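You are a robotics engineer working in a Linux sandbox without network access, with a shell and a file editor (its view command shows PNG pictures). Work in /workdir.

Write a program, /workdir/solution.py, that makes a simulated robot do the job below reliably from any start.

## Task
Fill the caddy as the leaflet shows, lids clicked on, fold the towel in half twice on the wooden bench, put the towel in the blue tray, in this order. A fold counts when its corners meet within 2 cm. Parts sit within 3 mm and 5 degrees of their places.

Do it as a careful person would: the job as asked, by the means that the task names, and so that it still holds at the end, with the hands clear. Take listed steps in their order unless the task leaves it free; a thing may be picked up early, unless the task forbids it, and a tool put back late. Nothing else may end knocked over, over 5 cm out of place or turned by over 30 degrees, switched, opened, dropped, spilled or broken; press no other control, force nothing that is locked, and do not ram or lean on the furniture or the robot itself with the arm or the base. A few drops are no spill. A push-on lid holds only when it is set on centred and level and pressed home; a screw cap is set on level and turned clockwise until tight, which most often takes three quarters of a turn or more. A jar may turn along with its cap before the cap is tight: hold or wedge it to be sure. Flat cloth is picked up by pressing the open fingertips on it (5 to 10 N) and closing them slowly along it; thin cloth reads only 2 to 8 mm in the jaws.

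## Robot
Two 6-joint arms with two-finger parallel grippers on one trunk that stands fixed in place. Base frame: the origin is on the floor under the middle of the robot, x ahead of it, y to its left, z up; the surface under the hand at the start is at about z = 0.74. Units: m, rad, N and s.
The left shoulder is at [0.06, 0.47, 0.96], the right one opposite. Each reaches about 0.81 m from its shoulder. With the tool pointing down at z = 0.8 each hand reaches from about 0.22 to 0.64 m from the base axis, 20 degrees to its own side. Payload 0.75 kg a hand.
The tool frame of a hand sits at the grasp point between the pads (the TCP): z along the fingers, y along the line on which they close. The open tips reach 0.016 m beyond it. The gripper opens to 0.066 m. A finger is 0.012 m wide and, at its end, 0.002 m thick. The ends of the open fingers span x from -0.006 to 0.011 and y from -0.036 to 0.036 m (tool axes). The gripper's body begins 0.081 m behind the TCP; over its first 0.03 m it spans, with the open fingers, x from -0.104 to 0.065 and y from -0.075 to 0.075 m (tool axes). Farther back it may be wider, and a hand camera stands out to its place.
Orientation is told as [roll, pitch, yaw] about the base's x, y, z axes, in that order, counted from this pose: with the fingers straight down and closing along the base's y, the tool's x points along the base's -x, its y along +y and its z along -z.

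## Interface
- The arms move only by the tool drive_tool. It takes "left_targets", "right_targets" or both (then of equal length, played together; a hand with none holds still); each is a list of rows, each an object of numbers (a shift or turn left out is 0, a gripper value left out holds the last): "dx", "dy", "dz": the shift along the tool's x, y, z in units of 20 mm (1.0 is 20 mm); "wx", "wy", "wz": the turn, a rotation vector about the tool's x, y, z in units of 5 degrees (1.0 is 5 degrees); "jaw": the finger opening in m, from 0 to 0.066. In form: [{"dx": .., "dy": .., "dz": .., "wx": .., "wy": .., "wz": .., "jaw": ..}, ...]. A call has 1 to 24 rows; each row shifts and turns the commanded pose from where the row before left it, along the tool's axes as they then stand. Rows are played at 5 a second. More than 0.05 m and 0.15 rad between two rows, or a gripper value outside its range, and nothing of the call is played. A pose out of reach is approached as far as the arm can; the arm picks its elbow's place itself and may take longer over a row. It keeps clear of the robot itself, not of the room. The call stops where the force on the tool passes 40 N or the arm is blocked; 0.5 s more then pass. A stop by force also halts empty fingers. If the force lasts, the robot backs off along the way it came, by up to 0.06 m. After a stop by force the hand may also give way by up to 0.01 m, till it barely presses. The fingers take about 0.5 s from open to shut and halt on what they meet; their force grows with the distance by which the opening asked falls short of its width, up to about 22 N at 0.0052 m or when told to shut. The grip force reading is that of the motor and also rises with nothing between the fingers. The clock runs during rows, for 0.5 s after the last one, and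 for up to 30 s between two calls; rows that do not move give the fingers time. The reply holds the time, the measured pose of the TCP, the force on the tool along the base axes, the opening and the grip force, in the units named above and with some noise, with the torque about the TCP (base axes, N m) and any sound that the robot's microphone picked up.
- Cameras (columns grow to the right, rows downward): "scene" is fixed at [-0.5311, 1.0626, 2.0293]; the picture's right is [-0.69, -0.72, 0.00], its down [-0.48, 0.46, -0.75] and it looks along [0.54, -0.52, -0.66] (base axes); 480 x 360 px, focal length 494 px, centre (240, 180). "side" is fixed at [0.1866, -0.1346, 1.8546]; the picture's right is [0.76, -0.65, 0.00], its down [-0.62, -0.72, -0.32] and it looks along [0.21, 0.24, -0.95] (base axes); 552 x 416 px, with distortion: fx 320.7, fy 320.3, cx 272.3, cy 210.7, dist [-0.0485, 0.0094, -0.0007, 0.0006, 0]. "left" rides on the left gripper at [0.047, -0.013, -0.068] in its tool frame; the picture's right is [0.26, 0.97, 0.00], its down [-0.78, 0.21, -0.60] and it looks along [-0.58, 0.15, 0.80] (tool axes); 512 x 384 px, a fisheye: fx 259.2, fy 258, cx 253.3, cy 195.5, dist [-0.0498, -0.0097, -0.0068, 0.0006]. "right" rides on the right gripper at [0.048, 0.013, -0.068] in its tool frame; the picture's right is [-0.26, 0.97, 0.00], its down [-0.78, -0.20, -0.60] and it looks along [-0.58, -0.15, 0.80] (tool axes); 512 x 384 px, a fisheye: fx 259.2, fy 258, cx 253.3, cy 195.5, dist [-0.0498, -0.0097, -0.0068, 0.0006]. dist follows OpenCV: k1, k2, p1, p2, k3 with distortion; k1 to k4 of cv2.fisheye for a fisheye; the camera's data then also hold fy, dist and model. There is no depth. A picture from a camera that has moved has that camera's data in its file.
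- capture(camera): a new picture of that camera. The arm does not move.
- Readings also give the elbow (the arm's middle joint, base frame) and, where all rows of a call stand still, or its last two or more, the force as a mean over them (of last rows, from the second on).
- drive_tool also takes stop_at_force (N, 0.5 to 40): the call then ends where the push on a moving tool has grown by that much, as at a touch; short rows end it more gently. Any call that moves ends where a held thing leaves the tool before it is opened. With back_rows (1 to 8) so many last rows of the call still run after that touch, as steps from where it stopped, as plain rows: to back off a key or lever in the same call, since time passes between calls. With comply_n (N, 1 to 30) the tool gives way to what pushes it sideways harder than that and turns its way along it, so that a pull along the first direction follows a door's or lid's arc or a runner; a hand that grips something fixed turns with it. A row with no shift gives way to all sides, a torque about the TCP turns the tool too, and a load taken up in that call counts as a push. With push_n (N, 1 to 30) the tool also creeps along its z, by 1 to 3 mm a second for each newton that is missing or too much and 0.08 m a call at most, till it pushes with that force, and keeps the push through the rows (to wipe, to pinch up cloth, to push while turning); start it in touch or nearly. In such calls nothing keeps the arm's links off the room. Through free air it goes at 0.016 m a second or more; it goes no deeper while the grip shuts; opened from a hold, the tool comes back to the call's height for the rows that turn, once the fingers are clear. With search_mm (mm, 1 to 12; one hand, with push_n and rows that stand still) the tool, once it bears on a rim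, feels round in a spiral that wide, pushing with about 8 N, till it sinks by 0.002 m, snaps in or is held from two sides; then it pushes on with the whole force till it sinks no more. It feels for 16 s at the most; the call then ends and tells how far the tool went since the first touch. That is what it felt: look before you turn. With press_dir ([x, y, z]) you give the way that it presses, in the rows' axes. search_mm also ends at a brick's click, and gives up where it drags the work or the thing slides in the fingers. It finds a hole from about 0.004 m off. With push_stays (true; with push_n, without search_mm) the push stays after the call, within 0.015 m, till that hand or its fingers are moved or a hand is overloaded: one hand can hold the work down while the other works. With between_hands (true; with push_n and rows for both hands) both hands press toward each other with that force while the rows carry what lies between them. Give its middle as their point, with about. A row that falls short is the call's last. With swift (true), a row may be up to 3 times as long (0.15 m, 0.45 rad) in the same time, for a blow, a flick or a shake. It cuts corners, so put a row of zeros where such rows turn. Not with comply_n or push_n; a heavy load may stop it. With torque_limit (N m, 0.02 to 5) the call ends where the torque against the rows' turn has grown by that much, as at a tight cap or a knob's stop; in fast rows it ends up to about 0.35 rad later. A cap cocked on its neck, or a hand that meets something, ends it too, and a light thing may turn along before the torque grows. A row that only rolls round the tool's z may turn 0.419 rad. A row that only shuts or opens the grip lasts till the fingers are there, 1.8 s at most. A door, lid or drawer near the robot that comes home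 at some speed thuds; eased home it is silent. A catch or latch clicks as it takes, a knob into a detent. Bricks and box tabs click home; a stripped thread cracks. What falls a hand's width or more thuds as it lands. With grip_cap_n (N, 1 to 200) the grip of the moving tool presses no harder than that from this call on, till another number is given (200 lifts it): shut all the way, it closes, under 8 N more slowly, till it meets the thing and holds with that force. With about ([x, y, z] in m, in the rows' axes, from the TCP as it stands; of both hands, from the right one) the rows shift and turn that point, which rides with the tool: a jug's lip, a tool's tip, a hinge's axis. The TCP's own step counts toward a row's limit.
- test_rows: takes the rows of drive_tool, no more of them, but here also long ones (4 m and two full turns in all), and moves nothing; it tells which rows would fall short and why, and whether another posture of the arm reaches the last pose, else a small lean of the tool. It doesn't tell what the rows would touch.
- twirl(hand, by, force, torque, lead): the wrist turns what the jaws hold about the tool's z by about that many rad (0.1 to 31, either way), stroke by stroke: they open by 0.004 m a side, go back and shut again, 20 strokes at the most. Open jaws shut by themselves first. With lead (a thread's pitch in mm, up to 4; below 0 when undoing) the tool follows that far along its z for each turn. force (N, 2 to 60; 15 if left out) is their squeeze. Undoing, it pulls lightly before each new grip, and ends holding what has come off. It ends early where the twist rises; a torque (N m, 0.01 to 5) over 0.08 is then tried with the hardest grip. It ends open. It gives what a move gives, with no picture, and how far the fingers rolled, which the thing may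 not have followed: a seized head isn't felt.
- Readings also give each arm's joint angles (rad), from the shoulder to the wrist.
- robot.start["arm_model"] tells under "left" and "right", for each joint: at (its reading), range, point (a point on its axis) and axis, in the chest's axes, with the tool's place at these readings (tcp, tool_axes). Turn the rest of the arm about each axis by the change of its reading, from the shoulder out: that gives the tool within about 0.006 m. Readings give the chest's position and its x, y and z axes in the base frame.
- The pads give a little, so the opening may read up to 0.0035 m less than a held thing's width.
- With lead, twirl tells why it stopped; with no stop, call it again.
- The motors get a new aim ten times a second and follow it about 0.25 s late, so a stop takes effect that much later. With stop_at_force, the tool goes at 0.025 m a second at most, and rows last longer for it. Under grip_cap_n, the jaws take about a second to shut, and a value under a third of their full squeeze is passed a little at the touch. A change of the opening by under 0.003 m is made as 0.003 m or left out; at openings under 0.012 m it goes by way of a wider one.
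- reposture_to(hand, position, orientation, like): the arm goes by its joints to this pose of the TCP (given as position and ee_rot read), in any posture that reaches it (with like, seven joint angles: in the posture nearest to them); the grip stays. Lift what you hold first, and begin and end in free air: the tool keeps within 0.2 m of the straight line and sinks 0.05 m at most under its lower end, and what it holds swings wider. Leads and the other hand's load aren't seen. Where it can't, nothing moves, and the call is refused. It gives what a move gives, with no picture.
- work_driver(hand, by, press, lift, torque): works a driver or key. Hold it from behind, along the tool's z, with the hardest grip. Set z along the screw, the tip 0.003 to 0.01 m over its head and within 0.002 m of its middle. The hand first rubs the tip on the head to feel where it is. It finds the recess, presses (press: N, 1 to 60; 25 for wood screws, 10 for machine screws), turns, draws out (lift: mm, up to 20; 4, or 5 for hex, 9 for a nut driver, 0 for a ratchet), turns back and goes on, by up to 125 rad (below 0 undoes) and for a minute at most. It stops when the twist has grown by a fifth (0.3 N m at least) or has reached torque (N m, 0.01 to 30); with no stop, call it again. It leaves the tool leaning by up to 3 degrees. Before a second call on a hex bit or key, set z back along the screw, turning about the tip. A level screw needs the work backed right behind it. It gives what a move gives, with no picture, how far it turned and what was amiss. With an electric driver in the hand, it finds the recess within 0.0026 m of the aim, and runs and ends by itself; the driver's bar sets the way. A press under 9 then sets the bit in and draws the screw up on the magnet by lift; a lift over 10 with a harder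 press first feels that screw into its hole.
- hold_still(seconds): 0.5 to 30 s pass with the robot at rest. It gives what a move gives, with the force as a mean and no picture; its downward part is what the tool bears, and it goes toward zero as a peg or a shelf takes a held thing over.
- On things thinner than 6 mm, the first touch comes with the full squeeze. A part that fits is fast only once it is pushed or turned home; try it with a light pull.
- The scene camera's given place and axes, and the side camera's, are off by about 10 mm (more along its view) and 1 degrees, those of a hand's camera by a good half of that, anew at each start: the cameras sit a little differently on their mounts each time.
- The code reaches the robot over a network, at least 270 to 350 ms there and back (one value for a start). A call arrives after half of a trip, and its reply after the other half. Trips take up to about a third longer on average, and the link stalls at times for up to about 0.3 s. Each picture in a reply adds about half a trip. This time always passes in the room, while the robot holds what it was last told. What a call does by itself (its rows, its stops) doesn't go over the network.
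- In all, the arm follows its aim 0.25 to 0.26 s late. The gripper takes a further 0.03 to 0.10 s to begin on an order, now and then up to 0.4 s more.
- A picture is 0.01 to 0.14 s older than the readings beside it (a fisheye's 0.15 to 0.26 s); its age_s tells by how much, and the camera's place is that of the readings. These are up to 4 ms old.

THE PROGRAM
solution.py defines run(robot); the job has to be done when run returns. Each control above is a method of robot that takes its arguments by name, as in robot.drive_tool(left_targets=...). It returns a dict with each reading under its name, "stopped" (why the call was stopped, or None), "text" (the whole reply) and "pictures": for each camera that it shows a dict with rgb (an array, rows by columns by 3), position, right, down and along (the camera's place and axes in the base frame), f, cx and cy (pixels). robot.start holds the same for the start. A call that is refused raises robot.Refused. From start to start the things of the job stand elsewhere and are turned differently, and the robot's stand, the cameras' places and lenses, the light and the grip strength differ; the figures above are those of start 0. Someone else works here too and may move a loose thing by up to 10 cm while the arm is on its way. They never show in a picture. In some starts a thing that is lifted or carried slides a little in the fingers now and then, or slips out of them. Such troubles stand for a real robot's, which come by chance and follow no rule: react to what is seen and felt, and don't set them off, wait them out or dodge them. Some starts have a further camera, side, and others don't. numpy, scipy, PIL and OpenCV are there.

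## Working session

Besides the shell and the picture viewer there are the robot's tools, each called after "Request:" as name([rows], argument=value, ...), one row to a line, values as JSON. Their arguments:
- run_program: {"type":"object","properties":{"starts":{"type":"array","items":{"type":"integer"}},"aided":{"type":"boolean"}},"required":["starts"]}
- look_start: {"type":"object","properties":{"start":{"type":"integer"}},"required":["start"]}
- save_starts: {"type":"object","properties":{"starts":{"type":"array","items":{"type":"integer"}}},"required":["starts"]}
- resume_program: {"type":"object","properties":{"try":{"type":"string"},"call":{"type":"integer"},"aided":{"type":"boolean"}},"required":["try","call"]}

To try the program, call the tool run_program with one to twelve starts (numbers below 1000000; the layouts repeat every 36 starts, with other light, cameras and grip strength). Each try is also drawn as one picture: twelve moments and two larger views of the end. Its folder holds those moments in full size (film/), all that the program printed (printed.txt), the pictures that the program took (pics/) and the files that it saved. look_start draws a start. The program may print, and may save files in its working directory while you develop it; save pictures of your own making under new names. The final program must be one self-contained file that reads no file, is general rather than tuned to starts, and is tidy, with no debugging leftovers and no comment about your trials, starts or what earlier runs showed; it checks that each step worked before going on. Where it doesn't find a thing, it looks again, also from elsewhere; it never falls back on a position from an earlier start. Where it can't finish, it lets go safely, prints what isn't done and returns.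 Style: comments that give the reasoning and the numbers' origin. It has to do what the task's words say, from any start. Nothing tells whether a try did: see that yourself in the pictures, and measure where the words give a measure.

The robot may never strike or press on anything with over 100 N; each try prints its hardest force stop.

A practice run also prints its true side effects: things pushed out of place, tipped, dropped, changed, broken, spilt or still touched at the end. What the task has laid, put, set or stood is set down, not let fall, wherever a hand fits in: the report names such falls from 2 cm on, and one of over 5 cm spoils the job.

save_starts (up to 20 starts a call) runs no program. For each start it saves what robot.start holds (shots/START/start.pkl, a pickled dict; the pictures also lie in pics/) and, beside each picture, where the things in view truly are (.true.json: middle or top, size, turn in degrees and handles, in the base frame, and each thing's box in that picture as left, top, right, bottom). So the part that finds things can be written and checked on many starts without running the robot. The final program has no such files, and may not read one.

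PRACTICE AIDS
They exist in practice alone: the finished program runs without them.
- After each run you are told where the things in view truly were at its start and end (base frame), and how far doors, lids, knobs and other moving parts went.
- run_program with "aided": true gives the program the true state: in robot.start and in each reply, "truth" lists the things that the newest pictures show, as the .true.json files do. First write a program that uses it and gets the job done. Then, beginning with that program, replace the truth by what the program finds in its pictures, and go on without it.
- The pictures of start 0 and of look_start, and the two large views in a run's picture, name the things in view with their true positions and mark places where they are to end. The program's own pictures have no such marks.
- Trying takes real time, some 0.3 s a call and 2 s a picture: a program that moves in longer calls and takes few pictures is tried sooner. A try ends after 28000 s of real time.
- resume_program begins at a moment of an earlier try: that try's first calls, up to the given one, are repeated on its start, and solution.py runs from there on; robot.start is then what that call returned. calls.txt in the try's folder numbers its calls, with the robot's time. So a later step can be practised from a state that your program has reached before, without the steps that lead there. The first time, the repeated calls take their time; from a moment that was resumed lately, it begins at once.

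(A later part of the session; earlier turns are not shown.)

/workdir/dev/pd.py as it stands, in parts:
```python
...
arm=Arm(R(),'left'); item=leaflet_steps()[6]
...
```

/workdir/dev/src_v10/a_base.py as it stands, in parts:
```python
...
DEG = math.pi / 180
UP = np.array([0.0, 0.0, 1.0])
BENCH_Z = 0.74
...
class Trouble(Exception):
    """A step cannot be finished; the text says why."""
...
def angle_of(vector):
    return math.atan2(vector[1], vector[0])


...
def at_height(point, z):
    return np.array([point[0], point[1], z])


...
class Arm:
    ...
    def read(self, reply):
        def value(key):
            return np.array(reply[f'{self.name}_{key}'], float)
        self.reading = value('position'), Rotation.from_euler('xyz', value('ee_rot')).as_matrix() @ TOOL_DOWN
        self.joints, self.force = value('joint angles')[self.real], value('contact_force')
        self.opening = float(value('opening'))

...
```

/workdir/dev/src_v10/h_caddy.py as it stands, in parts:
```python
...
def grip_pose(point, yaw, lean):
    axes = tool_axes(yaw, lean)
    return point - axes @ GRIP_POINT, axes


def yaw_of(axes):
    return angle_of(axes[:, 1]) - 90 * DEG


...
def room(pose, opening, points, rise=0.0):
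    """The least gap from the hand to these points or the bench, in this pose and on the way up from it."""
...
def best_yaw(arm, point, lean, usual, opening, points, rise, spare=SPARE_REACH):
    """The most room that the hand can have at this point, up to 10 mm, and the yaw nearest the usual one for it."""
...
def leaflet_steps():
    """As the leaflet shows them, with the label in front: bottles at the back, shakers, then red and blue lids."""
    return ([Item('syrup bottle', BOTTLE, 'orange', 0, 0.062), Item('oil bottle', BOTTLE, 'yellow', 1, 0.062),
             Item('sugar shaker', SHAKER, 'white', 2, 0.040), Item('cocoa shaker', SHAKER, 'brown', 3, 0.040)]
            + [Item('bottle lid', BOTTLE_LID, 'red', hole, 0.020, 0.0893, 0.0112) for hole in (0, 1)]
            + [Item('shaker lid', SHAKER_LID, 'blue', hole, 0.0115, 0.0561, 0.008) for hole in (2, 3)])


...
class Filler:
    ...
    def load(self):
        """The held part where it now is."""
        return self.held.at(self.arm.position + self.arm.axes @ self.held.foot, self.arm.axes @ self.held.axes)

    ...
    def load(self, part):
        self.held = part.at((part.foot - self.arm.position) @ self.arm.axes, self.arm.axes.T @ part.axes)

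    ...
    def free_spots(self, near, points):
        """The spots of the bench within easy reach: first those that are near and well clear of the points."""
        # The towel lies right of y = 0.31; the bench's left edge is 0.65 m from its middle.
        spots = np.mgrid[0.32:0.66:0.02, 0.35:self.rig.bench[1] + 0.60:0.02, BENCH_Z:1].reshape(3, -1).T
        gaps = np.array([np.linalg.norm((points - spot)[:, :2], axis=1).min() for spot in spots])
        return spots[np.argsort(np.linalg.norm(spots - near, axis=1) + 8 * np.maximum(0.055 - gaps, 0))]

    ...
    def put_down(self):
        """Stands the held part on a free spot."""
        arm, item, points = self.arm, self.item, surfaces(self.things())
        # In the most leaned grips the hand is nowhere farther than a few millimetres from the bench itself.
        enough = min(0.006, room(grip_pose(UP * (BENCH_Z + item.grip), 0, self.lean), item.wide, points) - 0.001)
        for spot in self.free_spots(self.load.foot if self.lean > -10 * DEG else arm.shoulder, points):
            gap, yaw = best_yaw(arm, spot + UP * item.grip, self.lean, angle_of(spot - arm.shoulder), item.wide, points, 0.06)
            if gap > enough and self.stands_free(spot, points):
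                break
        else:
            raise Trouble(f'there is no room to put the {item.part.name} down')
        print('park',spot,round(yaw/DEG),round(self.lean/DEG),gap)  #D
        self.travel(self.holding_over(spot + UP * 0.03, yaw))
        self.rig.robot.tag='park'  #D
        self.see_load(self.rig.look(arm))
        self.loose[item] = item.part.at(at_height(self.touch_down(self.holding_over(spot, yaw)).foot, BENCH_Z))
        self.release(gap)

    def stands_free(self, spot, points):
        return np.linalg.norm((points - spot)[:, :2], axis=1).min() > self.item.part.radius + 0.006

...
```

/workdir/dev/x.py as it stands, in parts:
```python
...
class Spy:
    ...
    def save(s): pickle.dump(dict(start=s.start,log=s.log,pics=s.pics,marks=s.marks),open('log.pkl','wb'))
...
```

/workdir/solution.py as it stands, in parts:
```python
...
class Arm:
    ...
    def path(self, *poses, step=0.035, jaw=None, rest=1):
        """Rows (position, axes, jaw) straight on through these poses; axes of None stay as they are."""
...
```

```bash
cd /workdir; python - <<'E'
def sub(f,a,b):
    s=open(f).read(); assert s.count(a)==1,(f,a,s.count(a)); open(f,'w').write(s.replace(a,b))
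h='src/h_caddy.py'
sub(h,"""        # In the most leaned grips the hand is nowhere farther than a few millimetres from the bench itself.
        enough = min(0.006, room(grip_pose(UP * (BENCH_Z + item.grip), 0, self.lean), item.wide, points) - 0.001)
        for spot in self.free_spots(self.load.foot if self.lean > -10 * DEG else arm.shoulder, points):
            gap, yaw = best_yaw(arm, spot + UP * item.grip, self.lean, angle_of(spot - arm.shoulder), item.wide, points, 0.06)
            if gap > enough and self.stands_free(spot, points):
                break
        else:
            raise Trouble(f'there is no room to put the {item.part.name} down')
""","""        # A much leaned hand is as close to the bench at any spot as it was in taking the part. So that only the
        # things decide, hand and things are reckoned this much higher.
        lift = UP * 0.025 * (self.lean > 40 * DEG)
        for spot in self.free_spots(self.load.foot if self.lean > -10 * DEG else arm.shoulder, points):
            gap, yaw = best_yaw(arm, spot + UP * item.grip + lift, self.lean, angle_of(spot - arm.shoulder), item.wide,
                                points + lift, 0.06 - lift[2])
            if gap > 0.006 and self.stands_free(spot, points):
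                break
        else:   # then right under the hand
            spot, yaw, gap = at_height(self.load.foot, BENCH_Z), yaw_of(arm.axes), 0.0
            if not self.stands_free(spot, points):
                raise Trouble(f'there is no room to put the {item.part.name} down')
""")
E
python - <<'E'
exec(open('/workdir/dev/pd.py').read().split('for err in')[0])
for k in (0,2,4,6):
    it=leaflet_steps()[k]; print(it.part.name,[round(room(grip_pose(UP*(BENCH_Z+it.grip),0,l*DEG),it.wide,points),4) for l in (-43,-40,-30,0,15,35,40,45,50)])
E
```

```text
syrup bottle [np.float64(0.0541), np.float64(0.0614), np.float64(0.0856), np.float64(0.13), np.float64(0.1116), np.float64(0.0821), np.float64(0.0742), np.float64(0.0662), np.float64(0.0582)]
sugar shaker [np.float64(0.0321), np.float64(0.0394), np.float64(0.0636), np.float64(0.108), np.float64(0.0896), np.float64(0.0601), np.float64(0.0522), np.float64(0.0442), np.float64(0.0362)]
bottle lid [np.float64(0.0121), np.float64(0.0194), np.float64(0.0436), np.float64(0.088), np.float64(0.0696), np.float64(0.0401), np.float64(0.0322), np.float64(0.0242), np.float64(0.0162)]
shaker lid [np.float64(0.0036), np.float64(0.0109), np.float64(0.0351), np.float64(0.0795), np.float64(0.0611), np.float64(0.0316), np.float64(0.0237), np.float64(0.0157), np.float64(0.0077)]
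```

```bash
cd /workdir; sed -i 's/lift = UP \* 0.025 \* (self.lean > 40 \* DEG)/lift = UP * 0.025 * (abs(self.lean) > 35 * DEG)/' src/h_caddy.py; python dev/build.py; grep -n "def put_down" -A24 solution.py; cp solution.py dev/build_v11.py; rm -rf dev/src_v11; cp -r src dev/src_v11
```

```text
2149 lines; longest 127
1906:    def put_down(self):
1907-        """Stands the held part on a free spot."""
1908-        arm, item, points = self.arm, self.item, surfaces(self.things())
1909-        # A much leaned hand is as close to the bench at any spot as it was in taking the part. So that only the
1910-        # things decide, hand and things are reckoned this much higher.
1911-        lift = UP * 0.025 * (abs(self.lean) > 35 * DEG)
1912-        for spot in self.free_spots(self.load.foot if self.lean > -10 * DEG else arm.shoulder, points):
1913-            gap, yaw = best_yaw(arm, spot + UP * item.grip + lift, self.lean, angle_of(spot - arm.shoulder), item.wide,
1914-                                points + lift, 0.06 - lift[2])
1915-            if gap > 0.006 and self.stands_free(spot, points):
1916-                break
1917-        else:   # then right under the hand
1918-            spot, yaw, gap = at_height(self.load.foot, BENCH_Z), yaw_of(arm.axes), 0.0
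1919-            if not self.stands_free(spot, points):
1920-                raise Trouble(f'there is no room to put the {item.part.name} down')
1921-        self.travel(self.holding_over(spot + UP * 0.03, yaw))
1922-        self.see_load(self.rig.look(arm))
1923-        self.loose[item] = item.part.at(at_height(self.touch_down(self.holding_over(spot, yaw)).foot, BENCH_Z))
1924-        self.release(gap)
1925-
1926-    def stands_free(self, spot, points):
1927-        return np.linalg.norm((points - spot)[:, :2], axis=1).min() > self.item.part.radius + 0.006
1928-
1929-    # -------- standing up a part that has fallen
1930-
```

Request:
run_program(starts=[358,359,360,361,362,363,364,365,366,388])

```text
start 358: the program ran to its end; ended at 723 s after 344 calls; force stops 0; side effects: none; picture: runs/101_start358/film.png
truly, at the start (base frame, m): topping caddy middle [0.395, 0.346, 0.755], turned 76.0 degrees; syrup bottle middle [0.476, 0.505, 0.799], turned -70.0 degrees; oil bottle middle [0.538, 0.354, 0.799], turned -31.0 degrees; sugar shaker middle [0.375, 0.506, 0.772], turned -129.0 degrees; cocoa shaker middle [0.64, 0.266, 0.772], turned -133.0 degrees; bottle lid middle [0.552, 0.496, 0.757], turned -105.0 degrees; bottle lid middle [0.656, 0.453, 0.757], turned 50.0 degrees; shaker lid middle [0.558, 0.268, 0.747], turned -76.0 degrees; shaker lid middle [0.731, 0.332, 0.747], turned -95.0 degrees; towel middle [0.502, 0.004, 0.741], its own corners [[0.336, -0.229, 0.741], [0.654, -0.233, 0.741], [0.661, 0.229, 0.741], [0.344, 0.232, 0.743]], 100% lying open; wooden bench top [0.61, 0.0, 0.74], turned -90.0 degrees; blue tray top [0.465, -0.365, 0.745], turned -90.0 degrees
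truly, at the end (base frame, m): topping caddy middle [0.394, 0.346, 0.755], turned 76.0 degrees; syrup bottle middle [0.356, 0.324, 0.807], turned 100.0 degrees; oil bottle middle [0.371, 0.384, 0.807], turned 180.0 degrees; sugar shaker middle [0.416, 0.309, 0.78], turned 60.0 degrees; cocoa shaker middle [0.431, 0.369, 0.78], turned 82.0 degrees; bottle lid middle [0.371, 0.384, 0.854], turned 39.0 degrees; bottle lid middle [0.356, 0.324, 0.854], turned -133.0 degrees; shaker lid middle [0.416, 0.309, 0.811], turned 122.0 degrees; shaker lid middle [0.431, 0.369, 0.811], turned 114.0 degrees; towel middle [0.442, -0.398, 0.754], its own corners [[0.453, -0.28, 0.754], [0.451, -0.276, 0.753], [0.456, -0.274, 0.748], [0.461, -0.276, 0.746]], 22% lying open; wooden bench top [0.61, 0.0, 0.74], turned -90.0 degrees; blue tray top [0.465, -0.365, 0.745], turned -90.0 degrees; blue tray middle [0.465, -0.365, 0.755], turned -90.0 degrees
Done: the caddy is filled and the folded towel lies in the tray.

start 359: the program ran to its end; ended at 621 s after 349 calls; force stops 0; side effects: none; picture: runs/101_start359/film.png
truly, at the start (base frame, m): topping caddy middle [0.377, 0.371, 0.755], turned -88.0 degrees; syrup bottle middle [0.433, 0.494, 0.799], turned -73.0 degrees; oil bottle middle [0.496, 0.374, 0.799], turned -16.0 degrees; sugar shaker middle [0.62, 0.595, 0.772], turned -16.0 degrees; cocoa shaker middle [0.533, 0.518, 0.772], turned 65.0 degrees; bottle lid middle [0.592, 0.434, 0.757], turned -121.0 degrees; bottle lid middle [0.29, 0.5, 0.757], turned -63.0 degrees; shaker lid middle [0.684, 0.356, 0.747], turned -3.0 degrees; shaker lid middle [0.596, 0.356, 0.747], turned 164.0 degrees; towel middle [0.452, 0.054, 0.741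], its own corners [[0.286, -0.179, 0.741], [0.604, -0.183, 0.741], [0.611, 0.279, 0.741], [0.294, 0.282, 0.743]], 100% lying open; wooden bench top [0.56, 0.05, 0.74], turned -90.0 degrees; blue tray top [0.415, -0.315, 0.745], turned -90.0 degrees; blue tray middle [0.415, -0.315, 0.755], turned -90.0 degrees; topping set leaflet middle [0.75, 0.077, 0.873], turned -88.0 degrees
truly, at the end (base frame, m): topping caddy middle [0.377, 0.372, 0.755], turned -88.0 degrees; syrup bottle middle [0.406, 0.405, 0.807], turned -74.0 degrees; oil bottle middle [0.409, 0.343, 0.807], turned -2.0 degrees; sugar shaker middle [0.344, 0.403, 0.78], turned -27.0 degrees; cocoa shaker middle [0.348, 0.34, 0.78], turned 85.0 degrees; bottle lid middle [0.406, 0.405, 0.854], turned -114.0 degrees; bottle lid middle [0.409, 0.343, 0.854], turned -45.0 degrees; shaker lid middle [0.348, 0.34, 0.811], turned 17.0 degrees; shaker lid middle [0.344, 0.403, 0.811], turned 178.0 degrees; towel middle [0.409, -0.35, 0.755], its own corners [[0.444, -0.241, 0.751], [0.434, -0.23, 0.752], [0.432, -0.233, 0.748], [0.438, -0.237, 0.746]], 21% lying open; wooden bench top [0.56, 0.05, 0.74], turned -90.0 degrees; blue tray top [0.415, -0.315, 0.745], turned -90.0 degrees; blue tray middle [0.415, -0.315, 0.755], turned -90.0 degrees
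Done: the caddy is filled and the folded towel lies in the tray.

start 360: the program ran to its end; ended at 579 s after 315 calls; force stops 0; side effects: none; picture: runs/101_start360/film.png
truly, at the start (base frame, m): topping caddy middle [0.378, 0.372, 0.755], turned -93.0 degrees; syrup bottle middle [0.579, 0.334, 0.799], turned -173.0 degrees; oil bottle middle [0.546, 0.628, 0.799], turned -78.0 degrees; sugar shaker middle [0.42, 0.554, 0.772], turned -99.0 degrees; cocoa shaker middle [0.645, 0.557, 0.772], turned 7.0 degrees; bottle lid middle [0.398, 0.484, 0.757], turned -155.0 degrees; bottle lid middle [0.355, 0.554, 0.757], turned 43.0 degrees; shaker lid middle [0.754, 0.345, 0.747], turned -170.0 degrees; shaker lid middle [0.609, 0.406, 0.747], turned -11.0 degrees; towel middle [0.452, 0.054, 0.741], its own corners [[0.286, -0.179, 0.741], [0.604, -0.183, 0.741], [0.611, 0.279, 0.741], [0.294, 0.282, 0.743]], 100% lying open; wooden bench top [0.56, 0.05, 0.74], turned -90.0 degrees; blue tray top [0.415, -0.315, 0.745], turned -90.0 degrees; blue tray middle [0.415, -0.315, 0.755], turned -90.0 degrees
truly, at the end (base frame, m): topping caddy middle [0.377, 0.372, 0.755], turned -93.0 degrees; syrup bottle middle [0.409, 0.402, 0.807], turned -161.0 degrees; oil bottle middle [0.405, 0.34, 0.807], turned -71.0 degrees; sugar shaker middle [0.347, 0.405, 0.78], turned -115.0 degrees; cocoa shaker middle [0.345, 0.344, 0.78], turned 25.0 degrees; bottle lid middle [0.405, 0.34, 0.854], turned -132.0 degrees; bottle lid middle [0.409, 0.402, 0.854], turned 35.0 degrees; shaker lid middle [0.345, 0.344, 0.811], turned 148.0 degrees; shaker lid middle [0.347, 0.405, 0.811], turned -8.0 degrees; towel middle [0.406, -0.343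, 0.754], its own corners [[0.437, -0.22, 0.75], [0.433, -0.22, 0.748], [0.438, -0.226, 0.748], [0.445, -0.231, 0.746]], 22% lying open; wooden bench top [0.56, 0.05, 0.74], turned -90.0 degrees; blue tray top [0.415, -0.315, 0.745], turned -90.0 degrees; blue tray middle [0.415, -0.315, 0.755], turned -90.0 degrees
Done: the caddy is filled and the folded towel lies in the tray.

start 361: the program ran to its end; ended at 550 s after 306 calls; force stops 0; side effects: none; picture: runs/101_start361/film.png
truly, at the start (base frame, m): topping caddy middle [0.336, 0.405, 0.755], turned -89.0 degrees; syrup bottle middle [0.757, 0.385, 0.799], turned -43.0 degrees; oil bottle middle [0.587, 0.401, 0.799], turned 126.0 degrees; sugar shaker middle [0.555, 0.505, 0.772], turned 92.0 degrees; cocoa shaker middle [0.484, 0.4, 0.772], turned -149.0 degrees; bottle lid middle [0.525, 0.315, 0.757], turned 18.0 degrees; bottle lid middle [0.649, 0.578, 0.757], turned 133.0 degrees; shaker lid middle [0.278, 0.556, 0.747], turned -27.0 degrees; shaker lid middle [0.446, 0.489, 0.747], turned 150.0 degrees; towel middle [0.452, 0.054, 0.741], its own corners [[0.286, -0.179, 0.741], [0.604, -0.183, 0.741], [0.611, 0.279, 0.741], [0.294, 0.282, 0.743]], 100% lying open; wooden bench top [0.56, 0.05, 0.74], turned -90.0 degrees; blue tray top [0.415, -0.315, 0.745], turned -90.0 degrees; blue tray middle [0.415, -0.315, 0.755], turned -90.0 degrees
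truly, at the end (base frame, m): topping caddy middle [0.335, 0.405, 0.755], turned -89.0 degrees; syrup bottle middle [0.365, 0.436, 0.807], turned 14.0 degrees; oil bottle middle [0.365, 0.374, 0.807], turned 164.0 degrees; sugar shaker middle [0.303, 0.434, 0.78], turned 119.0 degrees; cocoa shaker middle [0.304, 0.374, 0.78], turned -109.0 degrees; bottle lid middle [0.365, 0.436, 0.854], turned 37.0 degrees; bottle lid middle [0.365, 0.374, 0.854], turned 123.0 degrees; shaker lid middle [0.304, 0.374, 0.811], turned 1.0 degrees; shaker lid middle [0.303, 0.434, 0.811], turned -127.0 degrees; towel middle [0.411, -0.346, 0.755], its own corners [[0.449, -0.235, 0.753], [0.453, -0.235, 0.751], [0.443, -0.227, 0.747], [0.445, -0.23, 0.746]], 22% lying open; wooden bench top [0.56, 0.05, 0.74], turned -90.0 degrees; blue tray top [0.415, -0.315, 0.745], turned -90.0 degrees; blue tray middle [0.415, -0.315, 0.755], turned -90.0 degrees
Done: the caddy is filled and the folded towel lies in the tray.

start 362: the program ran to its end; ended at 581 s after 314 calls; force stops 0; side effects: none; picture: runs/101_start362/film.png
truly, at the start (base frame, m): topping caddy middle [0.423, 0.366, 0.755], turned -88.0 degrees; syrup bottle middle [0.606, 0.498, 0.799], turned -50.0 degrees; oil bottle middle [0.54, 0.392, 0.799], turned 175.0 degrees; sugar shaker middle [0.693, 0.428, 0.772], turned 12.0 degrees; cocoa shaker middle [0.63, 0.382, 0.772], turned 100.0 degrees; bottle lid middle [0.324, 0.53, 0.757], turned -134.0 degrees; bottle lid middle [0.423, 0.567, 0.757], turned 80.0 degrees; shaker lid middle [0.526, 0.542, 0.747], turned 5.0 degrees; shaker lid middle [0.57, 0.312, 0.747], turned -76.0 degrees; towel middle [0.452, 0.054, 0.741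], its own corners [[0.286, -0.179, 0.741], [0.604, -0.183, 0.741], [0.611, 0.279, 0.741], [0.294, 0.282, 0.743]], 100% lying open; wooden bench top [0.56, 0.05, 0.74], turned -90.0 degrees; blue tray top [0.415, -0.315, 0.745], turned -90.0 degrees; blue tray middle [0.415, -0.315, 0.755], turned -90.0 degrees
truly, at the end (base frame, m): topping caddy middle [0.422, 0.367, 0.755], turned -88.0 degrees; syrup bottle middle [0.452, 0.4, 0.807], turned -51.0 degrees; oil bottle middle [0.454, 0.338, 0.807], turned -114.0 degrees; sugar shaker middle [0.39, 0.397, 0.78], turned 17.0 degrees; cocoa shaker middle [0.392, 0.335, 0.78], turned 140.0 degrees; bottle lid middle [0.454, 0.338, 0.854], turned -114.0 degrees; bottle lid middle [0.452, 0.4, 0.854], turned 67.0 degrees; shaker lid middle [0.392, 0.335, 0.811], turned -2.0 degrees; shaker lid middle [0.39, 0.397, 0.811], turned -26.0 degrees; towel middle [0.43, -0.345, 0.754], its own corners [[0.481, -0.239, 0.751], [0.478, -0.233, 0.751], [0.481, -0.234, 0.748], [0.482, -0.233, 0.746]], 22% lying open; wooden bench top [0.56, 0.05, 0.74], turned -90.0 degrees; blue tray top [0.415, -0.315, 0.745], turned -90.0 degrees; blue tray middle [0.415, -0.315, 0.755], turned -90.0 degrees
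Done: the caddy is filled and the folded towel lies in the tray.

start 363: the program ran to its end; ended at 614 s after 364 calls; force stops 3, the hardest at 41 N; side effects: none; picture: runs/101_start363/film.png
truly, at the start (base frame, m): topping caddy middle [0.272, 0.323, 0.755], turned -91.0 degrees; syrup bottle middle [0.478, 0.332, 0.799], turned 111.0 degrees; oil bottle middle [0.569, 0.428, 0.799], turned 66.0 degrees; sugar shaker middle [0.389, 0.399, 0.772], turned 84.0 degrees; cocoa shaker middle [0.486, 0.532, 0.772], turned -131.0 degrees; bottle lid middle [0.453, 0.456, 0.757], turned 95.0 degrees; bottle lid middle [0.381, 0.471, 0.757], turned 12.0 degrees; shaker lid middle [0.383, 0.283, 0.747], turned -26.0 degrees; shaker lid middle [0.645, 0.349, 0.747], turned -134.0 degrees; towel middle [0.402, 0.004, 0.741], its own corners [[0.236, -0.229, 0.741], [0.554, -0.233, 0.741], [0.561, 0.229, 0.741], [0.244, 0.232, 0.743]], 100% lying open; wooden bench top [0.51, 0.0, 0.74], turned -90.0 degrees; blue tray top [0.365, -0.365, 0.745], turned -90.0 degrees
truly, at the end (base frame, m): topping caddy middle [0.272, 0.323, 0.755], turned -91.0 degrees; syrup bottle middle [0.304, 0.354, 0.807], turned 128.0 degrees; oil bottle middle [0.302, 0.292, 0.807], turned 99.0 degrees; sugar shaker middle [0.241, 0.355, 0.78], turned 96.0 degrees; cocoa shaker middle [0.24, 0.294, 0.78], turned -120.0 degrees; bottle lid middle [0.304, 0.354, 0.854], turned 97.0 degrees; bottle lid middle [0.302, 0.292, 0.854], turned 29.0 degrees; shaker lid middle [0.241, 0.355, 0.811], turned 102.0 degrees; shaker lid middle [0.24, 0.294, 0.811], turned -123.0 degrees; towel middle [0.36, -0.392, 0.754], its own corners [[0.398, -0.275, 0.752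], [0.4, -0.276, 0.75], [0.4, -0.28, 0.748], [0.406, -0.286, 0.746]], 22% lying open; wooden bench top [0.51, 0.0, 0.74], turned -90.0 degrees; blue tray top [0.365, -0.365, 0.745], turned -90.0 degrees; blue tray middle [0.365, -0.365, 0.755], turned -90.0 degrees
Done: the caddy is filled and the folded towel lies in the tray.

start 364: the program ran to its end; ended at 551 s after 336 calls; force stops 0; side effects: none; picture: runs/101_start364/film.png
truly, at the start (base frame, m): topping caddy middle [0.308, 0.408, 0.755], turned -85.0 degrees; syrup bottle middle [0.539, 0.469, 0.799], turned 88.0 degrees; oil bottle middle [0.344, 0.546, 0.799], turned 67.0 degrees; sugar shaker middle [0.419, 0.569, 0.772], turned -48.0 degrees; cocoa shaker middle [0.753, 0.49, 0.772], turned -7.0 degrees; bottle lid middle [0.438, 0.406, 0.757], turned -171.0 degrees; bottle lid middle [0.62, 0.515, 0.757], turned -66.0 degrees; shaker lid middle [0.527, 0.317, 0.747], turned -124.0 degrees; shaker lid middle [0.595, 0.349, 0.747], turned 77.0 degrees; towel middle [0.41, 0.055, 0.741], its own corners [[0.234, -0.171, 0.741], [0.551, -0.188, 0.741], [0.579, 0.272, 0.741], [0.262, 0.29, 0.743]], 100% lying open; wooden bench top [0.56, 0.05, 0.74], turned -90.0 degrees; blue tray top [0.415, -0.315, 0.745], turned -90.0 degrees; blue tray middle [0.415, -0.315, 0.755], turned -90.0 degrees
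truly, at the end (base frame, m): topping caddy middle [0.307, 0.408, 0.755], turned -85.0 degrees; syrup bottle middle [0.335, 0.442, 0.807], turned 94.0 degrees; oil bottle middle [0.34, 0.381, 0.807], turned 88.0 degrees; sugar shaker middle [0.273, 0.436, 0.78], turned -28.0 degrees; cocoa shaker middle [0.278, 0.375, 0.78], turned 35.0 degrees; bottle lid middle [0.335, 0.442, 0.854], turned -146.0 degrees; bottle lid middle [0.34, 0.381, 0.854], turned -67.0 degrees; shaker lid middle [0.278, 0.375, 0.811], turned -100.0 degrees; shaker lid middle [0.273, 0.436, 0.811], turned 95.0 degrees; towel middle [0.409, -0.352, 0.754], its own corners [[0.439, -0.234, 0.751], [0.444, -0.237, 0.751], [0.443, -0.241, 0.749], [0.448, -0.245, 0.746]], 20% lying open; wooden bench top [0.56, 0.05, 0.74], turned -90.0 degrees; blue tray top [0.415, -0.315, 0.745], turned -90.0 degrees; blue tray middle [0.415, -0.315, 0.755], turned -90.0 degrees
Done: the caddy is filled and the folded towel lies in the tray.

start 365: the program ran to its end; ended at 687 s after 371 calls; force stops 0; side effects: none; picture: runs/101_start365/film.png
truly, at the start (base frame, m): topping caddy middle [0.326, 0.36, 0.755], turned -92.0 degrees; syrup bottle middle [0.797, 0.372, 0.799], turned -175.0 degrees; oil bottle middle [0.639, 0.44, 0.799], turned 38.0 degrees; sugar shaker middle [0.671, 0.339, 0.772], turned 57.0 degrees; cocoa shaker middle [0.341, 0.502, 0.772], turned 148.0 degrees; bottle lid middle [0.447, 0.574, 0.757], turned -73.0 degrees; bottle lid middle [0.656, 0.53, 0.757], turned 168.0 degrees; shaker lid middle [0.504, 0.312, 0.747], turned 3.0 degrees; shaker lid middle [0.553, 0.389, 0.747], turned 26.0 degrees; towel middle [0.402, 0.053, 0.741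], its own corners [[0.232, -0.177, 0.741], [0.55, -0.186, 0.741], [0.565, 0.275, 0.741], [0.248, 0.284, 0.743]], 100% lying open; wooden bench top [0.56, 0.05, 0.74], turned -90.0 degrees; blue tray top [0.415, -0.315, 0.745], turned -90.0 degrees; blue tray middle [0.415, -0.315, 0.755], turned -90.0 degrees
truly, at the end (base frame, m): topping caddy middle [0.327, 0.361, 0.755], turned -92.0 degrees; syrup bottle middle [0.359, 0.391, 0.807], turned 121.0 degrees; oil bottle middle [0.357, 0.33, 0.807], turned 69.0 degrees; sugar shaker middle [0.296, 0.394, 0.78], turned 68.0 degrees; cocoa shaker middle [0.295, 0.332, 0.78], turned 179.0 degrees; bottle lid middle [0.359, 0.391, 0.854], turned -81.0 degrees; bottle lid middle [0.357, 0.33, 0.854], turned 161.0 degrees; shaker lid middle [0.295, 0.332, 0.811], turned 15.0 degrees; shaker lid middle [0.296, 0.393, 0.811], turned 33.0 degrees; towel middle [0.402, -0.344, 0.753], its own corners [[0.432, -0.229, 0.753], [0.429, -0.224, 0.752], [0.434, -0.218, 0.749], [0.44, -0.221, 0.746]], 23% lying open; wooden bench top [0.56, 0.05, 0.74], turned -90.0 degrees; blue tray top [0.415, -0.315, 0.745], turned -90.0 degrees; blue tray middle [0.415, -0.315, 0.755], turned -90.0 degrees
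Done: the caddy is filled and the folded towel lies in the tray.

start 366: the program ran to its end; ended at 599 s after 312 calls; force stops 0; side effects: none; picture: runs/101_start366/film.png
truly, at the start (base frame, m): topping caddy middle [0.337, 0.37, 0.755], turned -92.0 degrees; syrup bottle middle [0.439, 0.573, 0.799], turned 39.0 degrees; oil bottle middle [0.773, 0.398, 0.799], turned -78.0 degrees; sugar shaker middle [0.636, 0.378, 0.772], turned 166.0 degrees; cocoa shaker middle [0.462, 0.465, 0.772], turned -72.0 degrees; bottle lid middle [0.442, 0.341, 0.757], turned 148.0 degrees; bottle lid middle [0.468, 0.402, 0.757], turned -90.0 degrees; shaker lid middle [0.526, 0.35, 0.747], turned -95.0 degrees; shaker lid middle [0.64, 0.475, 0.747], turned -62.0 degrees; towel middle [0.452, 0.054, 0.741], its own corners [[0.286, -0.179, 0.741], [0.604, -0.183, 0.741], [0.611, 0.279, 0.741], [0.294, 0.282, 0.743]], 100% lying open; wooden bench top [0.56, 0.05, 0.74], turned -90.0 degrees; blue tray top [0.415, -0.315, 0.745], turned -90.0 degrees; blue tray middle [0.415, -0.315, 0.755], turned -90.0 degrees
truly, at the end (base frame, m): topping caddy middle [0.336, 0.371, 0.755], turned -92.0 degrees; syrup bottle middle [0.369, 0.401, 0.807], turned 22.0 degrees; oil bottle middle [0.366, 0.339, 0.807], turned -94.0 degrees; sugar shaker middle [0.306, 0.403, 0.78], turned 175.0 degrees; cocoa shaker middle [0.304, 0.342, 0.78], turned -41.0 degrees; bottle lid middle [0.366, 0.339, 0.854], turned -65.0 degrees; bottle lid middle [0.369, 0.401, 0.854], turned -132.0 degrees; shaker lid middle [0.306, 0.403, 0.811], turned -83.0 degrees; shaker lid middle [0.304, 0.342, 0.811], turned -63.0 degrees; towel middle [0.404, -0.346,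 0.753], its own corners [[0.433, -0.234, 0.756], [0.428, -0.23, 0.758], [0.428, -0.222, 0.747], [0.431, -0.224, 0.746]], 23% lying open; wooden bench top [0.56, 0.05, 0.74], turned -90.0 degrees; blue tray top [0.415, -0.315, 0.745], turned -90.0 degrees; blue tray middle [0.415, -0.315, 0.755], turned -90.0 degrees
Done: the caddy is filled and the folded towel lies in the tray.

start 388: the program ran to its end; ended at 608 s after 330 calls; force stops 0; side effects: none; picture: runs/101_start388/film.png
truly, at the start (base frame, m): topping caddy middle [0.358, 0.353, 0.755], turned -87.0 degrees; syrup bottle middle [0.467, 0.575, 0.799], turned 156.0 degrees; oil bottle middle [0.572, 0.386, 0.799], turned -76.0 degrees; sugar shaker middle [0.606, 0.456, 0.772], turned -174.0 degrees; cocoa shaker middle [0.64, 0.339, 0.772], turned -35.0 degrees; bottle lid middle [0.622, 0.272, 0.757], turned -58.0 degrees; bottle lid middle [0.477, 0.36, 0.757], turned -65.0 degrees; shaker lid middle [0.778, 0.401, 0.747], turned 96.0 degrees; shaker lid middle [0.518, 0.478, 0.747], turned 2.0 degrees; towel middle [0.463, 0.008, 0.741], its own corners [[0.314, -0.236, 0.741], [0.631, -0.217, 0.741], [0.606, 0.243, 0.741], [0.289, 0.224, 0.743]], 100% lying open; wooden bench top [0.61, 0.0, 0.74], turned -90.0 degrees; blue tray top [0.465, -0.365, 0.745], turned -90.0 degrees; blue tray middle [0.465, -0.365, 0.755], turned -90.0 degrees
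truly, at the end (base frame, m): topping caddy middle [0.358, 0.354, 0.755], turned -87.0 degrees; syrup bottle middle [0.386, 0.387, 0.807], turned 145.0 degrees; oil bottle middle [0.39, 0.325, 0.807], turned -35.0 degrees; sugar shaker middle [0.325, 0.383, 0.78], turned -169.0 degrees; cocoa shaker middle [0.329, 0.322, 0.78], turned 11.0 degrees; bottle lid middle [0.39, 0.325, 0.854], turned -37.0 degrees; bottle lid middle [0.386, 0.387, 0.854], turned -47.0 degrees; shaker lid middle [0.329, 0.322, 0.811], turned 55.0 degrees; shaker lid middle [0.325, 0.383, 0.811], turned 3.0 degrees; towel middle [0.456, -0.39, 0.755], its own corners [[0.493, -0.278, 0.757], [0.494, -0.285, 0.753], [0.486, -0.272, 0.748], [0.491, -0.275, 0.746]], 22% lying open; wooden bench top [0.61, 0.0, 0.74], turned -90.0 degrees; blue tray top [0.465, -0.365, 0.745], turned -90.0 degrees; blue tray middle [0.465, -0.365, 0.755], turned -90.0 degrees
Done: the caddy is filled and the folded towel lies in the tray.
```

```bash
cd /workdir; python - <<'E'
import numpy as np
C={358:[[0.453,-0.28,0.754],[0.451,-0.276,0.753],[0.456,-0.274,0.748],[0.461,-0.276,0.746]],
359:[[0.444,-0.241,0.751],[0.434,-0.23,0.752],[0.432,-0.233,0.748],[0.438,-0.237,0.746]],
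360:[[0.437,-0.22,0.75],[0.433,-0.22,0.748],[0.438,-0.226,0.748],[0.445,-0.231,0.746]],
361:[[0.449,-0.235,0.753],[0.453,-0.235,0.751],[0.443,-0.227,0.747],[0.445,-0.23,0.746]],
362:[[0.481,-0.239,0.751],[0.478,-0.233,0.751],[0.481,-0.234,0.748],[0.482,-0.233,0.746]],
363:[[0.398,-0.275,0.752],[0.4,-0.276,0.75],[0.4,-0.28,0.748],[0.406,-0.286,0.746]],
364:[[0.439,-0.234,0.751],[0.444,-0.237,0.751],[0.443,-0.241,0.749],[0.448,-0.245,0.746]],
365:[[0.432,-0.229,0.753],[0.429,-0.224,0.752],[0.434,-0.218,0.749],[0.44,-0.221,0.746]],
366:[[0.433,-0.234,0.756],[0.428,-0.23,0.758],[0.428,-0.222,0.747],[0.431,-0.224,0.746]],
388:[[0.493,-0.278,0.757],[0.494,-0.285,0.753],[0.486,-0.272,0.748],[0.491,-0.275,0.746]]}
for n,c in C.items():
    c=np.array(c); print(n,round(1000*np.linalg.norm(c[:,None]-c,axis=2).max(),1))
E
ls runs/101_start363; grep -n -i "stop\|force\|thud" runs/101_start*/calls.txt | head -20; sed -n '/ 4[5-9][0-9]\.\| 5[0-9][0-9]\./p' runs/101_start363/calls.txt | head -0; cat runs/101_start363/printed.txt
```

```text
358 12.2
359 14.9
360 16.4
361 13.4
362 7.9
363 14.9
364 15.1
365 13.3
366 15.8
388 16.1
calls.txt
film
film.png
pics
printed.txt
solution.py
Done: the caddy is filled and the folded towel lies in the tray.
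```

View /workdir/runs/101_start363/film.png

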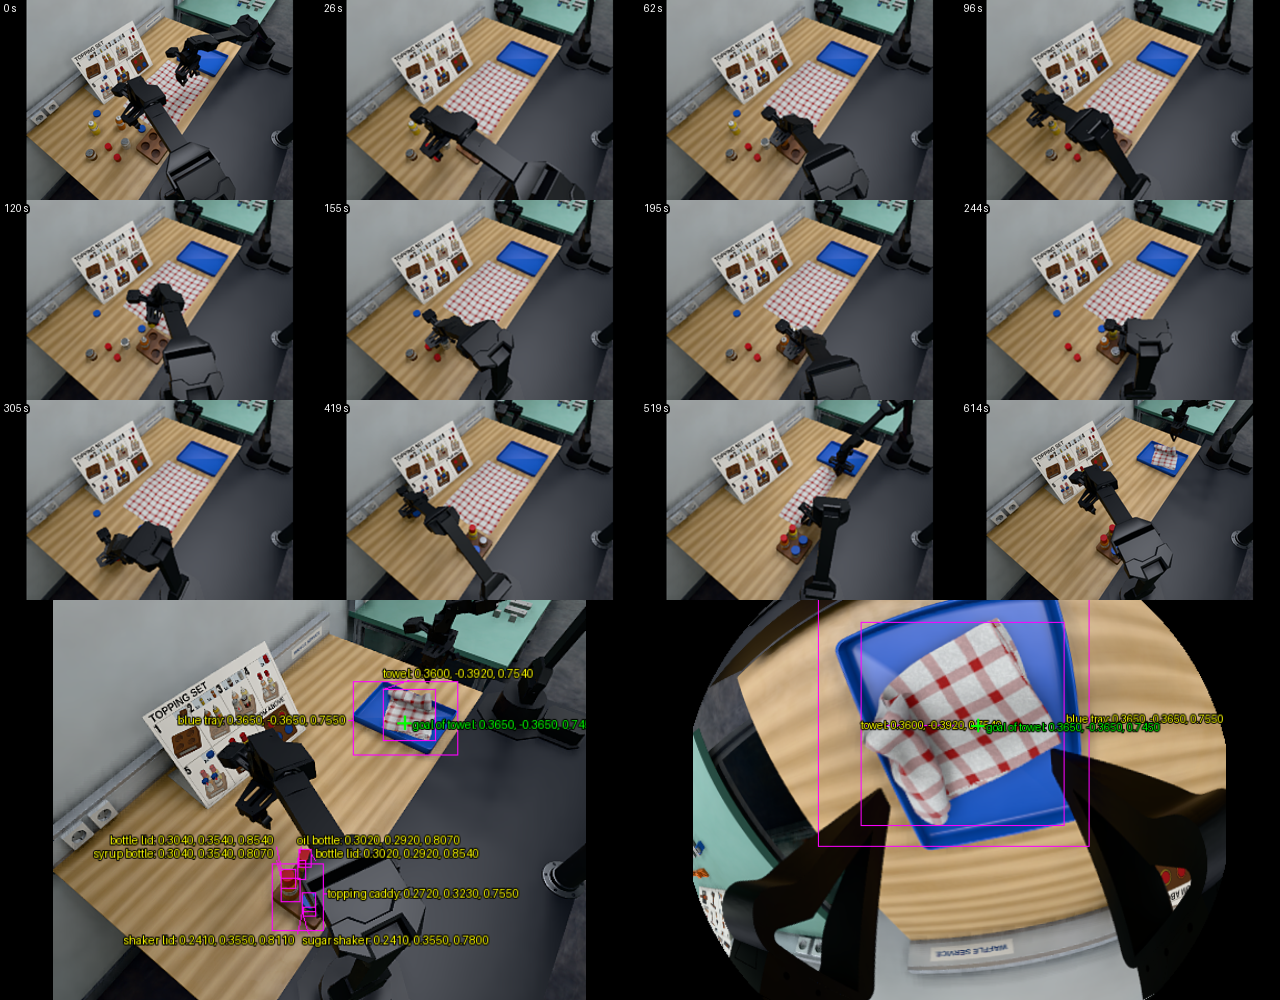

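```bash
cd /workdir; python - <<'E'
import json,glob,numpy as np,os
for d in sorted(glob.glob('runs/101_start*')):
    out=[]
    for f in sorted(glob.glob(d+'/pics/*_left.json')):
        j=json.load(open(f)); p=np.array(j['position'])
        if p[2]>1.05 and p[1]>0.40 and p[0]>0.44: out.append(os.path.basename(f)[:3])
    print(d[-3:],'far lookout pictures:',out,'n pics',len(glob.glob(d+'/pics/*.png')))
E
python - <<'E'
L=[l.split() for l in open('/workdir/runs/100_start351/calls.txt')]
L=[l.split() for l in open('/workdir/runs/101_start363/calls.txt')]
s='';t0=0
for l in L:
    if not l[0].isdigit(): continue
    t=float(l[1]); s+=(f'\n{l[0]}@{t:.0f} C' if l[3]=='capture' else f' {l[3][0]}{t-t0:.1f}'); t0=t
print(s.replace('\n',' | '))
E
cmp solution.py runs/101_start363/solution.py && echo same
```

```text
358 far lookout pictures: ['014'] n pics 80
359 far lookout pictures: ['014', '156'] n pics 80
360 far lookout pictures: ['014'] n pics 77
361 far lookout pictures: ['014'] n pics 72
362 far lookout pictures: ['014'] n pics 76
363 far lookout pictures: ['014'] n pics 75
364 far lookout pictures: ['015'] n pics 72
365 far lookout pictures: ['014', '066'] n pics 85
366 far lookout pictures: ['014'] n pics 75
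388 far lookout pictures: ['014'] n pics 78
 d3.2 | 2@4 C | 3@4 C d3.0 | 5@8 C | 6@8 C d3.7 | 8@12 C | 9@13 C d6.9 | 11@20 C d2.4 | 13@23 C d2.8 | 15@26 C t10.5 d4.1 | 18@41 C d6.1 | 20@48 C d3.2 d1.3 d1.2 | 24@54 C d2.6 d1.8 d3.9 | 28@62 C d2.2 d1.3 | 31@66 C d2.0 d1.3 d1.3 d1.3 d1.2 d1.3 d1.3 d1.3 d1.3 d1.3 d1.3 d1.7 d1.7 d1.3 d1.7 d2.3 | 48@90 C d5.8 | 50@96 C d3.1 d1.3 d1.5 | 54@102 C d2.2 d1.5 d1.3 d1.3 | 59@109 C d2.7 d1.7 d6.0 | 63@120 C d4.0 d1.3 | 66@126 C d2.3 d1.2 d1.3 d1.3 d1.3 d1.4 d1.5 d1.3 d1.3 d1.3 d1.3 d1.7 d1.7 d1.3 d1.7 d2.3 | 83@150 C t1.0 t0.3 d3.9 | 87@156 C d2.3 d1.3 d1.3 | 91@161 C d2.4 d1.7 t0.4 t0.3 d4.3 | 97@170 C d3.9 d1.3 | 100@176 C d2.3 d1.3 d1.3 d1.3 d1.3 d1.7 d1.7 d1.3 d1.9 d1.9 | 111@192 C t0.8 t0.4 t0.4 t0.4 t0.4 t0.3 d5.7 | 119@201 C d2.5 d1.3 d1.3 | 123@207 C d2.3 d1.5 d1.2 d1.3 d1.3 | 129@215 C d2.4 d1.7 t0.4 t0.4 t0.4 t0.4 t0.4 t0.3 d6.0 | 139@227 C d4.2 d1.3 | 142@233 C d2.4 d1.3 d1.3 d1.3 d1.4 d1.7 d1.8 d1.3 d1.7 d1.9 | 153@250 C d6.4 | 155@256 C d2.2 d1.3 d1.3 | 159@262 C d2.3 d1.7 d4.2 | 163@270 C d2.6 d1.3 | 166@274 C d2.5 d1.3 d1.3 d1.3 d1.3 d1.7 d1.5 d1.3 d1.6 d1.8 | 177@290 C d4.5 | 179@295 C d2.1 d1.3 d1.4 | 183@300 C d2.5 d1.7 d4.3 | 187@309 C d2.8 d1.3 | 190@314 C d2.6 d1.3 d1.3 d1.3 d1.3 d1.7 d1.2 d2.6 d1.7 | 200@329 C t1.0 t0.4 t0.6 t0.4 t0.6 t0.4 t0.5 t0.4 t0.6 t0.5 t0.4 t0.4 t0.6 t0.4 t0.5 t0.4 t0.3 t0.6 t0.4 t0.5 t0.4 t1.8 t0.4 t0.4 t0.4 t0.4 d7.3 d2.3 | 229@353 C d2.0 d1.3 d1.3 | 233@358 C d2.4 d1.7 t0.4 t0.3 d6.1 d2.5 | 240@372 C d3.8 d1.4 | 243@377 C d2.5 d1.3 d1.3 d1.3 d1.3 d1.5 d1.5 d1.3 | 252@390 C d2.6 d1.2 d1.3 d1.3 d1.3 d1.5 d1.5 d1.3 d2.1 d1.5 | 263@406 C t0.8 t0.4 d5.8 | 267@413 C d1.9 d1.3 d1.3 d1.3 d1.3 | 273@420 C d2.5 d1.9 t0.4 t0.4 d6.0 | 279@432 C d3.5 d1.3 | 282@437 C d2.9 d1.3 d1.3 d1.3 d1.2 d1.5 d1.5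 d1.3 d2.5 d1.5 | 293@454 C d2.3 d4.4 | 296@461 C | 297@462 C d2.9 | 299@465 C | 300@465 C d3.8 | 302@470 C | 303@470 C d10.5 d2.8 | 306@484 C | 307@484 C d2.7 | 309@488 C | 310@488 C d2.3 d1.3 d2.1 d1.1 d9.0 d1.9 d3.1 d3.8 d6.2 d1.9 d4.1 d1.7 d2.1 d2.6 d2.3 | 326@534 C d2.6 d2.8 d2.3 d2.3 d2.3 d2.3 d2.3 d2.4 | 335@554 C d2.4 | 337@556 C d2.4 d1.7 d1.7 d1.9 | 342@565 C d2.5 d4.2 | 345@572 C d3.5 | 347@576 C d3.9 | 349@580 C d1.8 d1.3 d2.1 d1.3 d1.9 d1.4 d1.4 d2.4 d5.9 d3.9 d3.6 d1.7 d2.2 d2.3 | 364@614 C
same
```

```bash
cd /workdir; python - <<'E'
from PIL import Image
import glob,os
o=Image.new('RGB',(4*384,2*288))
for r,(n,k) in enumerate((('359',156),('365',66))):
    F=[f for f in sorted(glob.glob(f'runs/101_start{n}/pics/*_left.png'))]
    i=[int(os.path.basename(f)[:3]) for f in F].index(k); print([os.path.basename(f) for f in F[i-3:i+1]])
    for c,f in enumerate(F[i-3:i+1]): o.paste(Image.open(f).resize((384,288)),(c*384,r*288))
o.save('view/relook.png')
E
grep -n -i -E "#.*(trial|start [0-9]|earlier run|batch|practice|truth|TODO|debug|tried|runs\b)|\"\"\".*(trial|earlier run|batch|practice|truth|TODO|debug)|open\(|pickle|np\.load|imread|imwrite|time\.sleep" solution.py; head -30 solution.py
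```

```text
['138_left.png', '150_left.png', '153_left.png', '156_left.png']
['039_left.png', '053_left.png', '058_left.png', '066_left.png']
562:        # edge runs about the right way, has many rim pixels on it and next to no wood beyond it.
import copy
import functools
import itertools
import math

import cv2
import numpy as np
from scipy.optimize import least_squares
from scipy.spatial.transform import Rotation

DEG = math.pi / 180
UP = np.array([0.0, 0.0, 1.0])
BENCH_Z = 0.74
OPEN = 0.066    # widest opening of the jaws
TIP = 0.016     # the fingertips reach this far beyond the TCP
TOOL_DOWN = np.diag([-1.0, 1.0, -1.0])
SIDE = {'left': 1, 'right': -1}


class Trouble(Exception):
    """A step cannot be finished; the text says why."""


# ---------------------------------------------------------------- geometry

def turn(vector):
    return cv2.Rodrigues(np.array(vector, float))[0]


def turns(vectors):
```

View /workdir/view/relook.png

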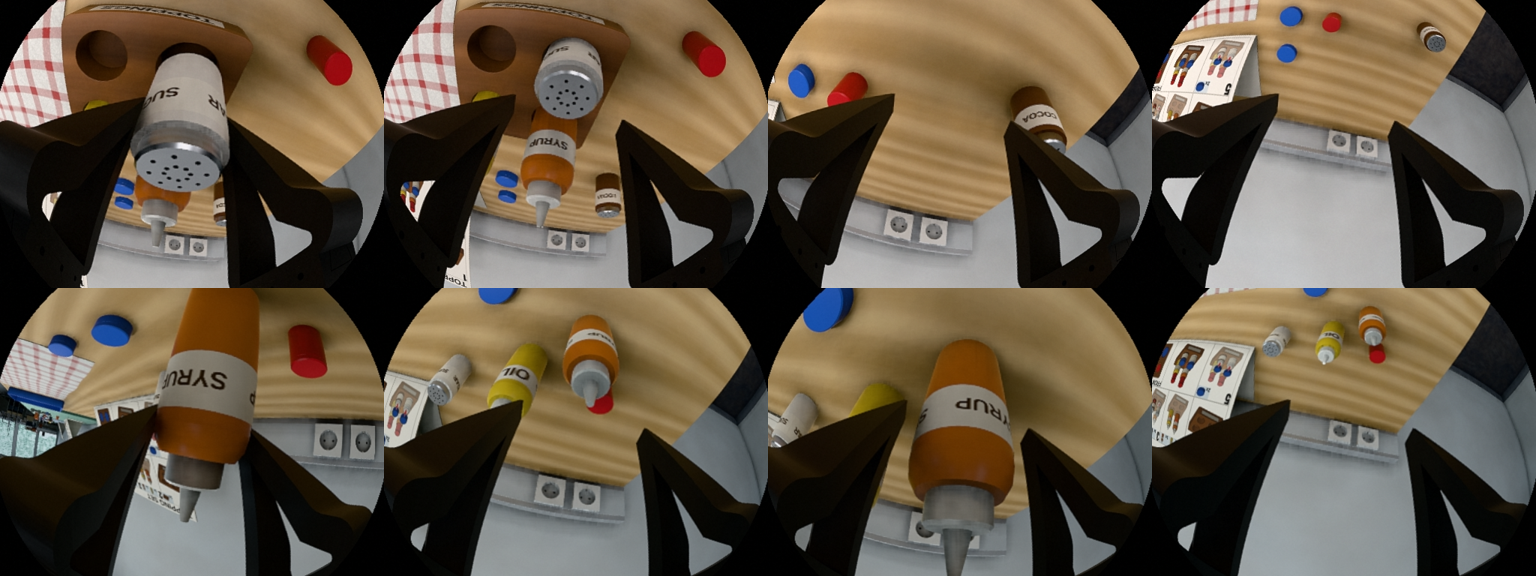

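```bash
cd /workdir; cat dev/sol_all.py; cp dev/sol_all.py solution.py; sed -n 36,62p runs/101_start365/calls.txt | tr '\n' ';'
```

```text
exec(open('/workdir/dev/x.py').read())
whole=run
def run(robot):
    sp=Spy(robot)
    try: whole(sp)
    finally: sp.save()
36 80.8 s drive_tool;37 82.0 s drive_tool;38 83.7 s drive_tool;39 86.1 s drive_tool;40 91.2 s drive_tool;41 91.6 s capture;42 94.7 s drive_tool;43 96.0 s drive_tool;44 97.3 s drive_tool;45 97.6 s capture;46 100.2 s drive_tool;47 102.0 s drive_tool;48 104.3 s drive_tool;49 106.1 s drive_tool;50 107.7 s drive_tool;51 109.4 s drive_tool;52 109.7 s capture;53 112.1 s drive_tool;54 112.5 s capture;55 115.2 s drive_tool;56 115.6 s capture;57 126.6 s drive_tool;58 127.0 s capture;59 130.1 s drive_tool;60 131.4 s drive_tool;61 132.6 s drive_tool;62 133.0 s capture;
```

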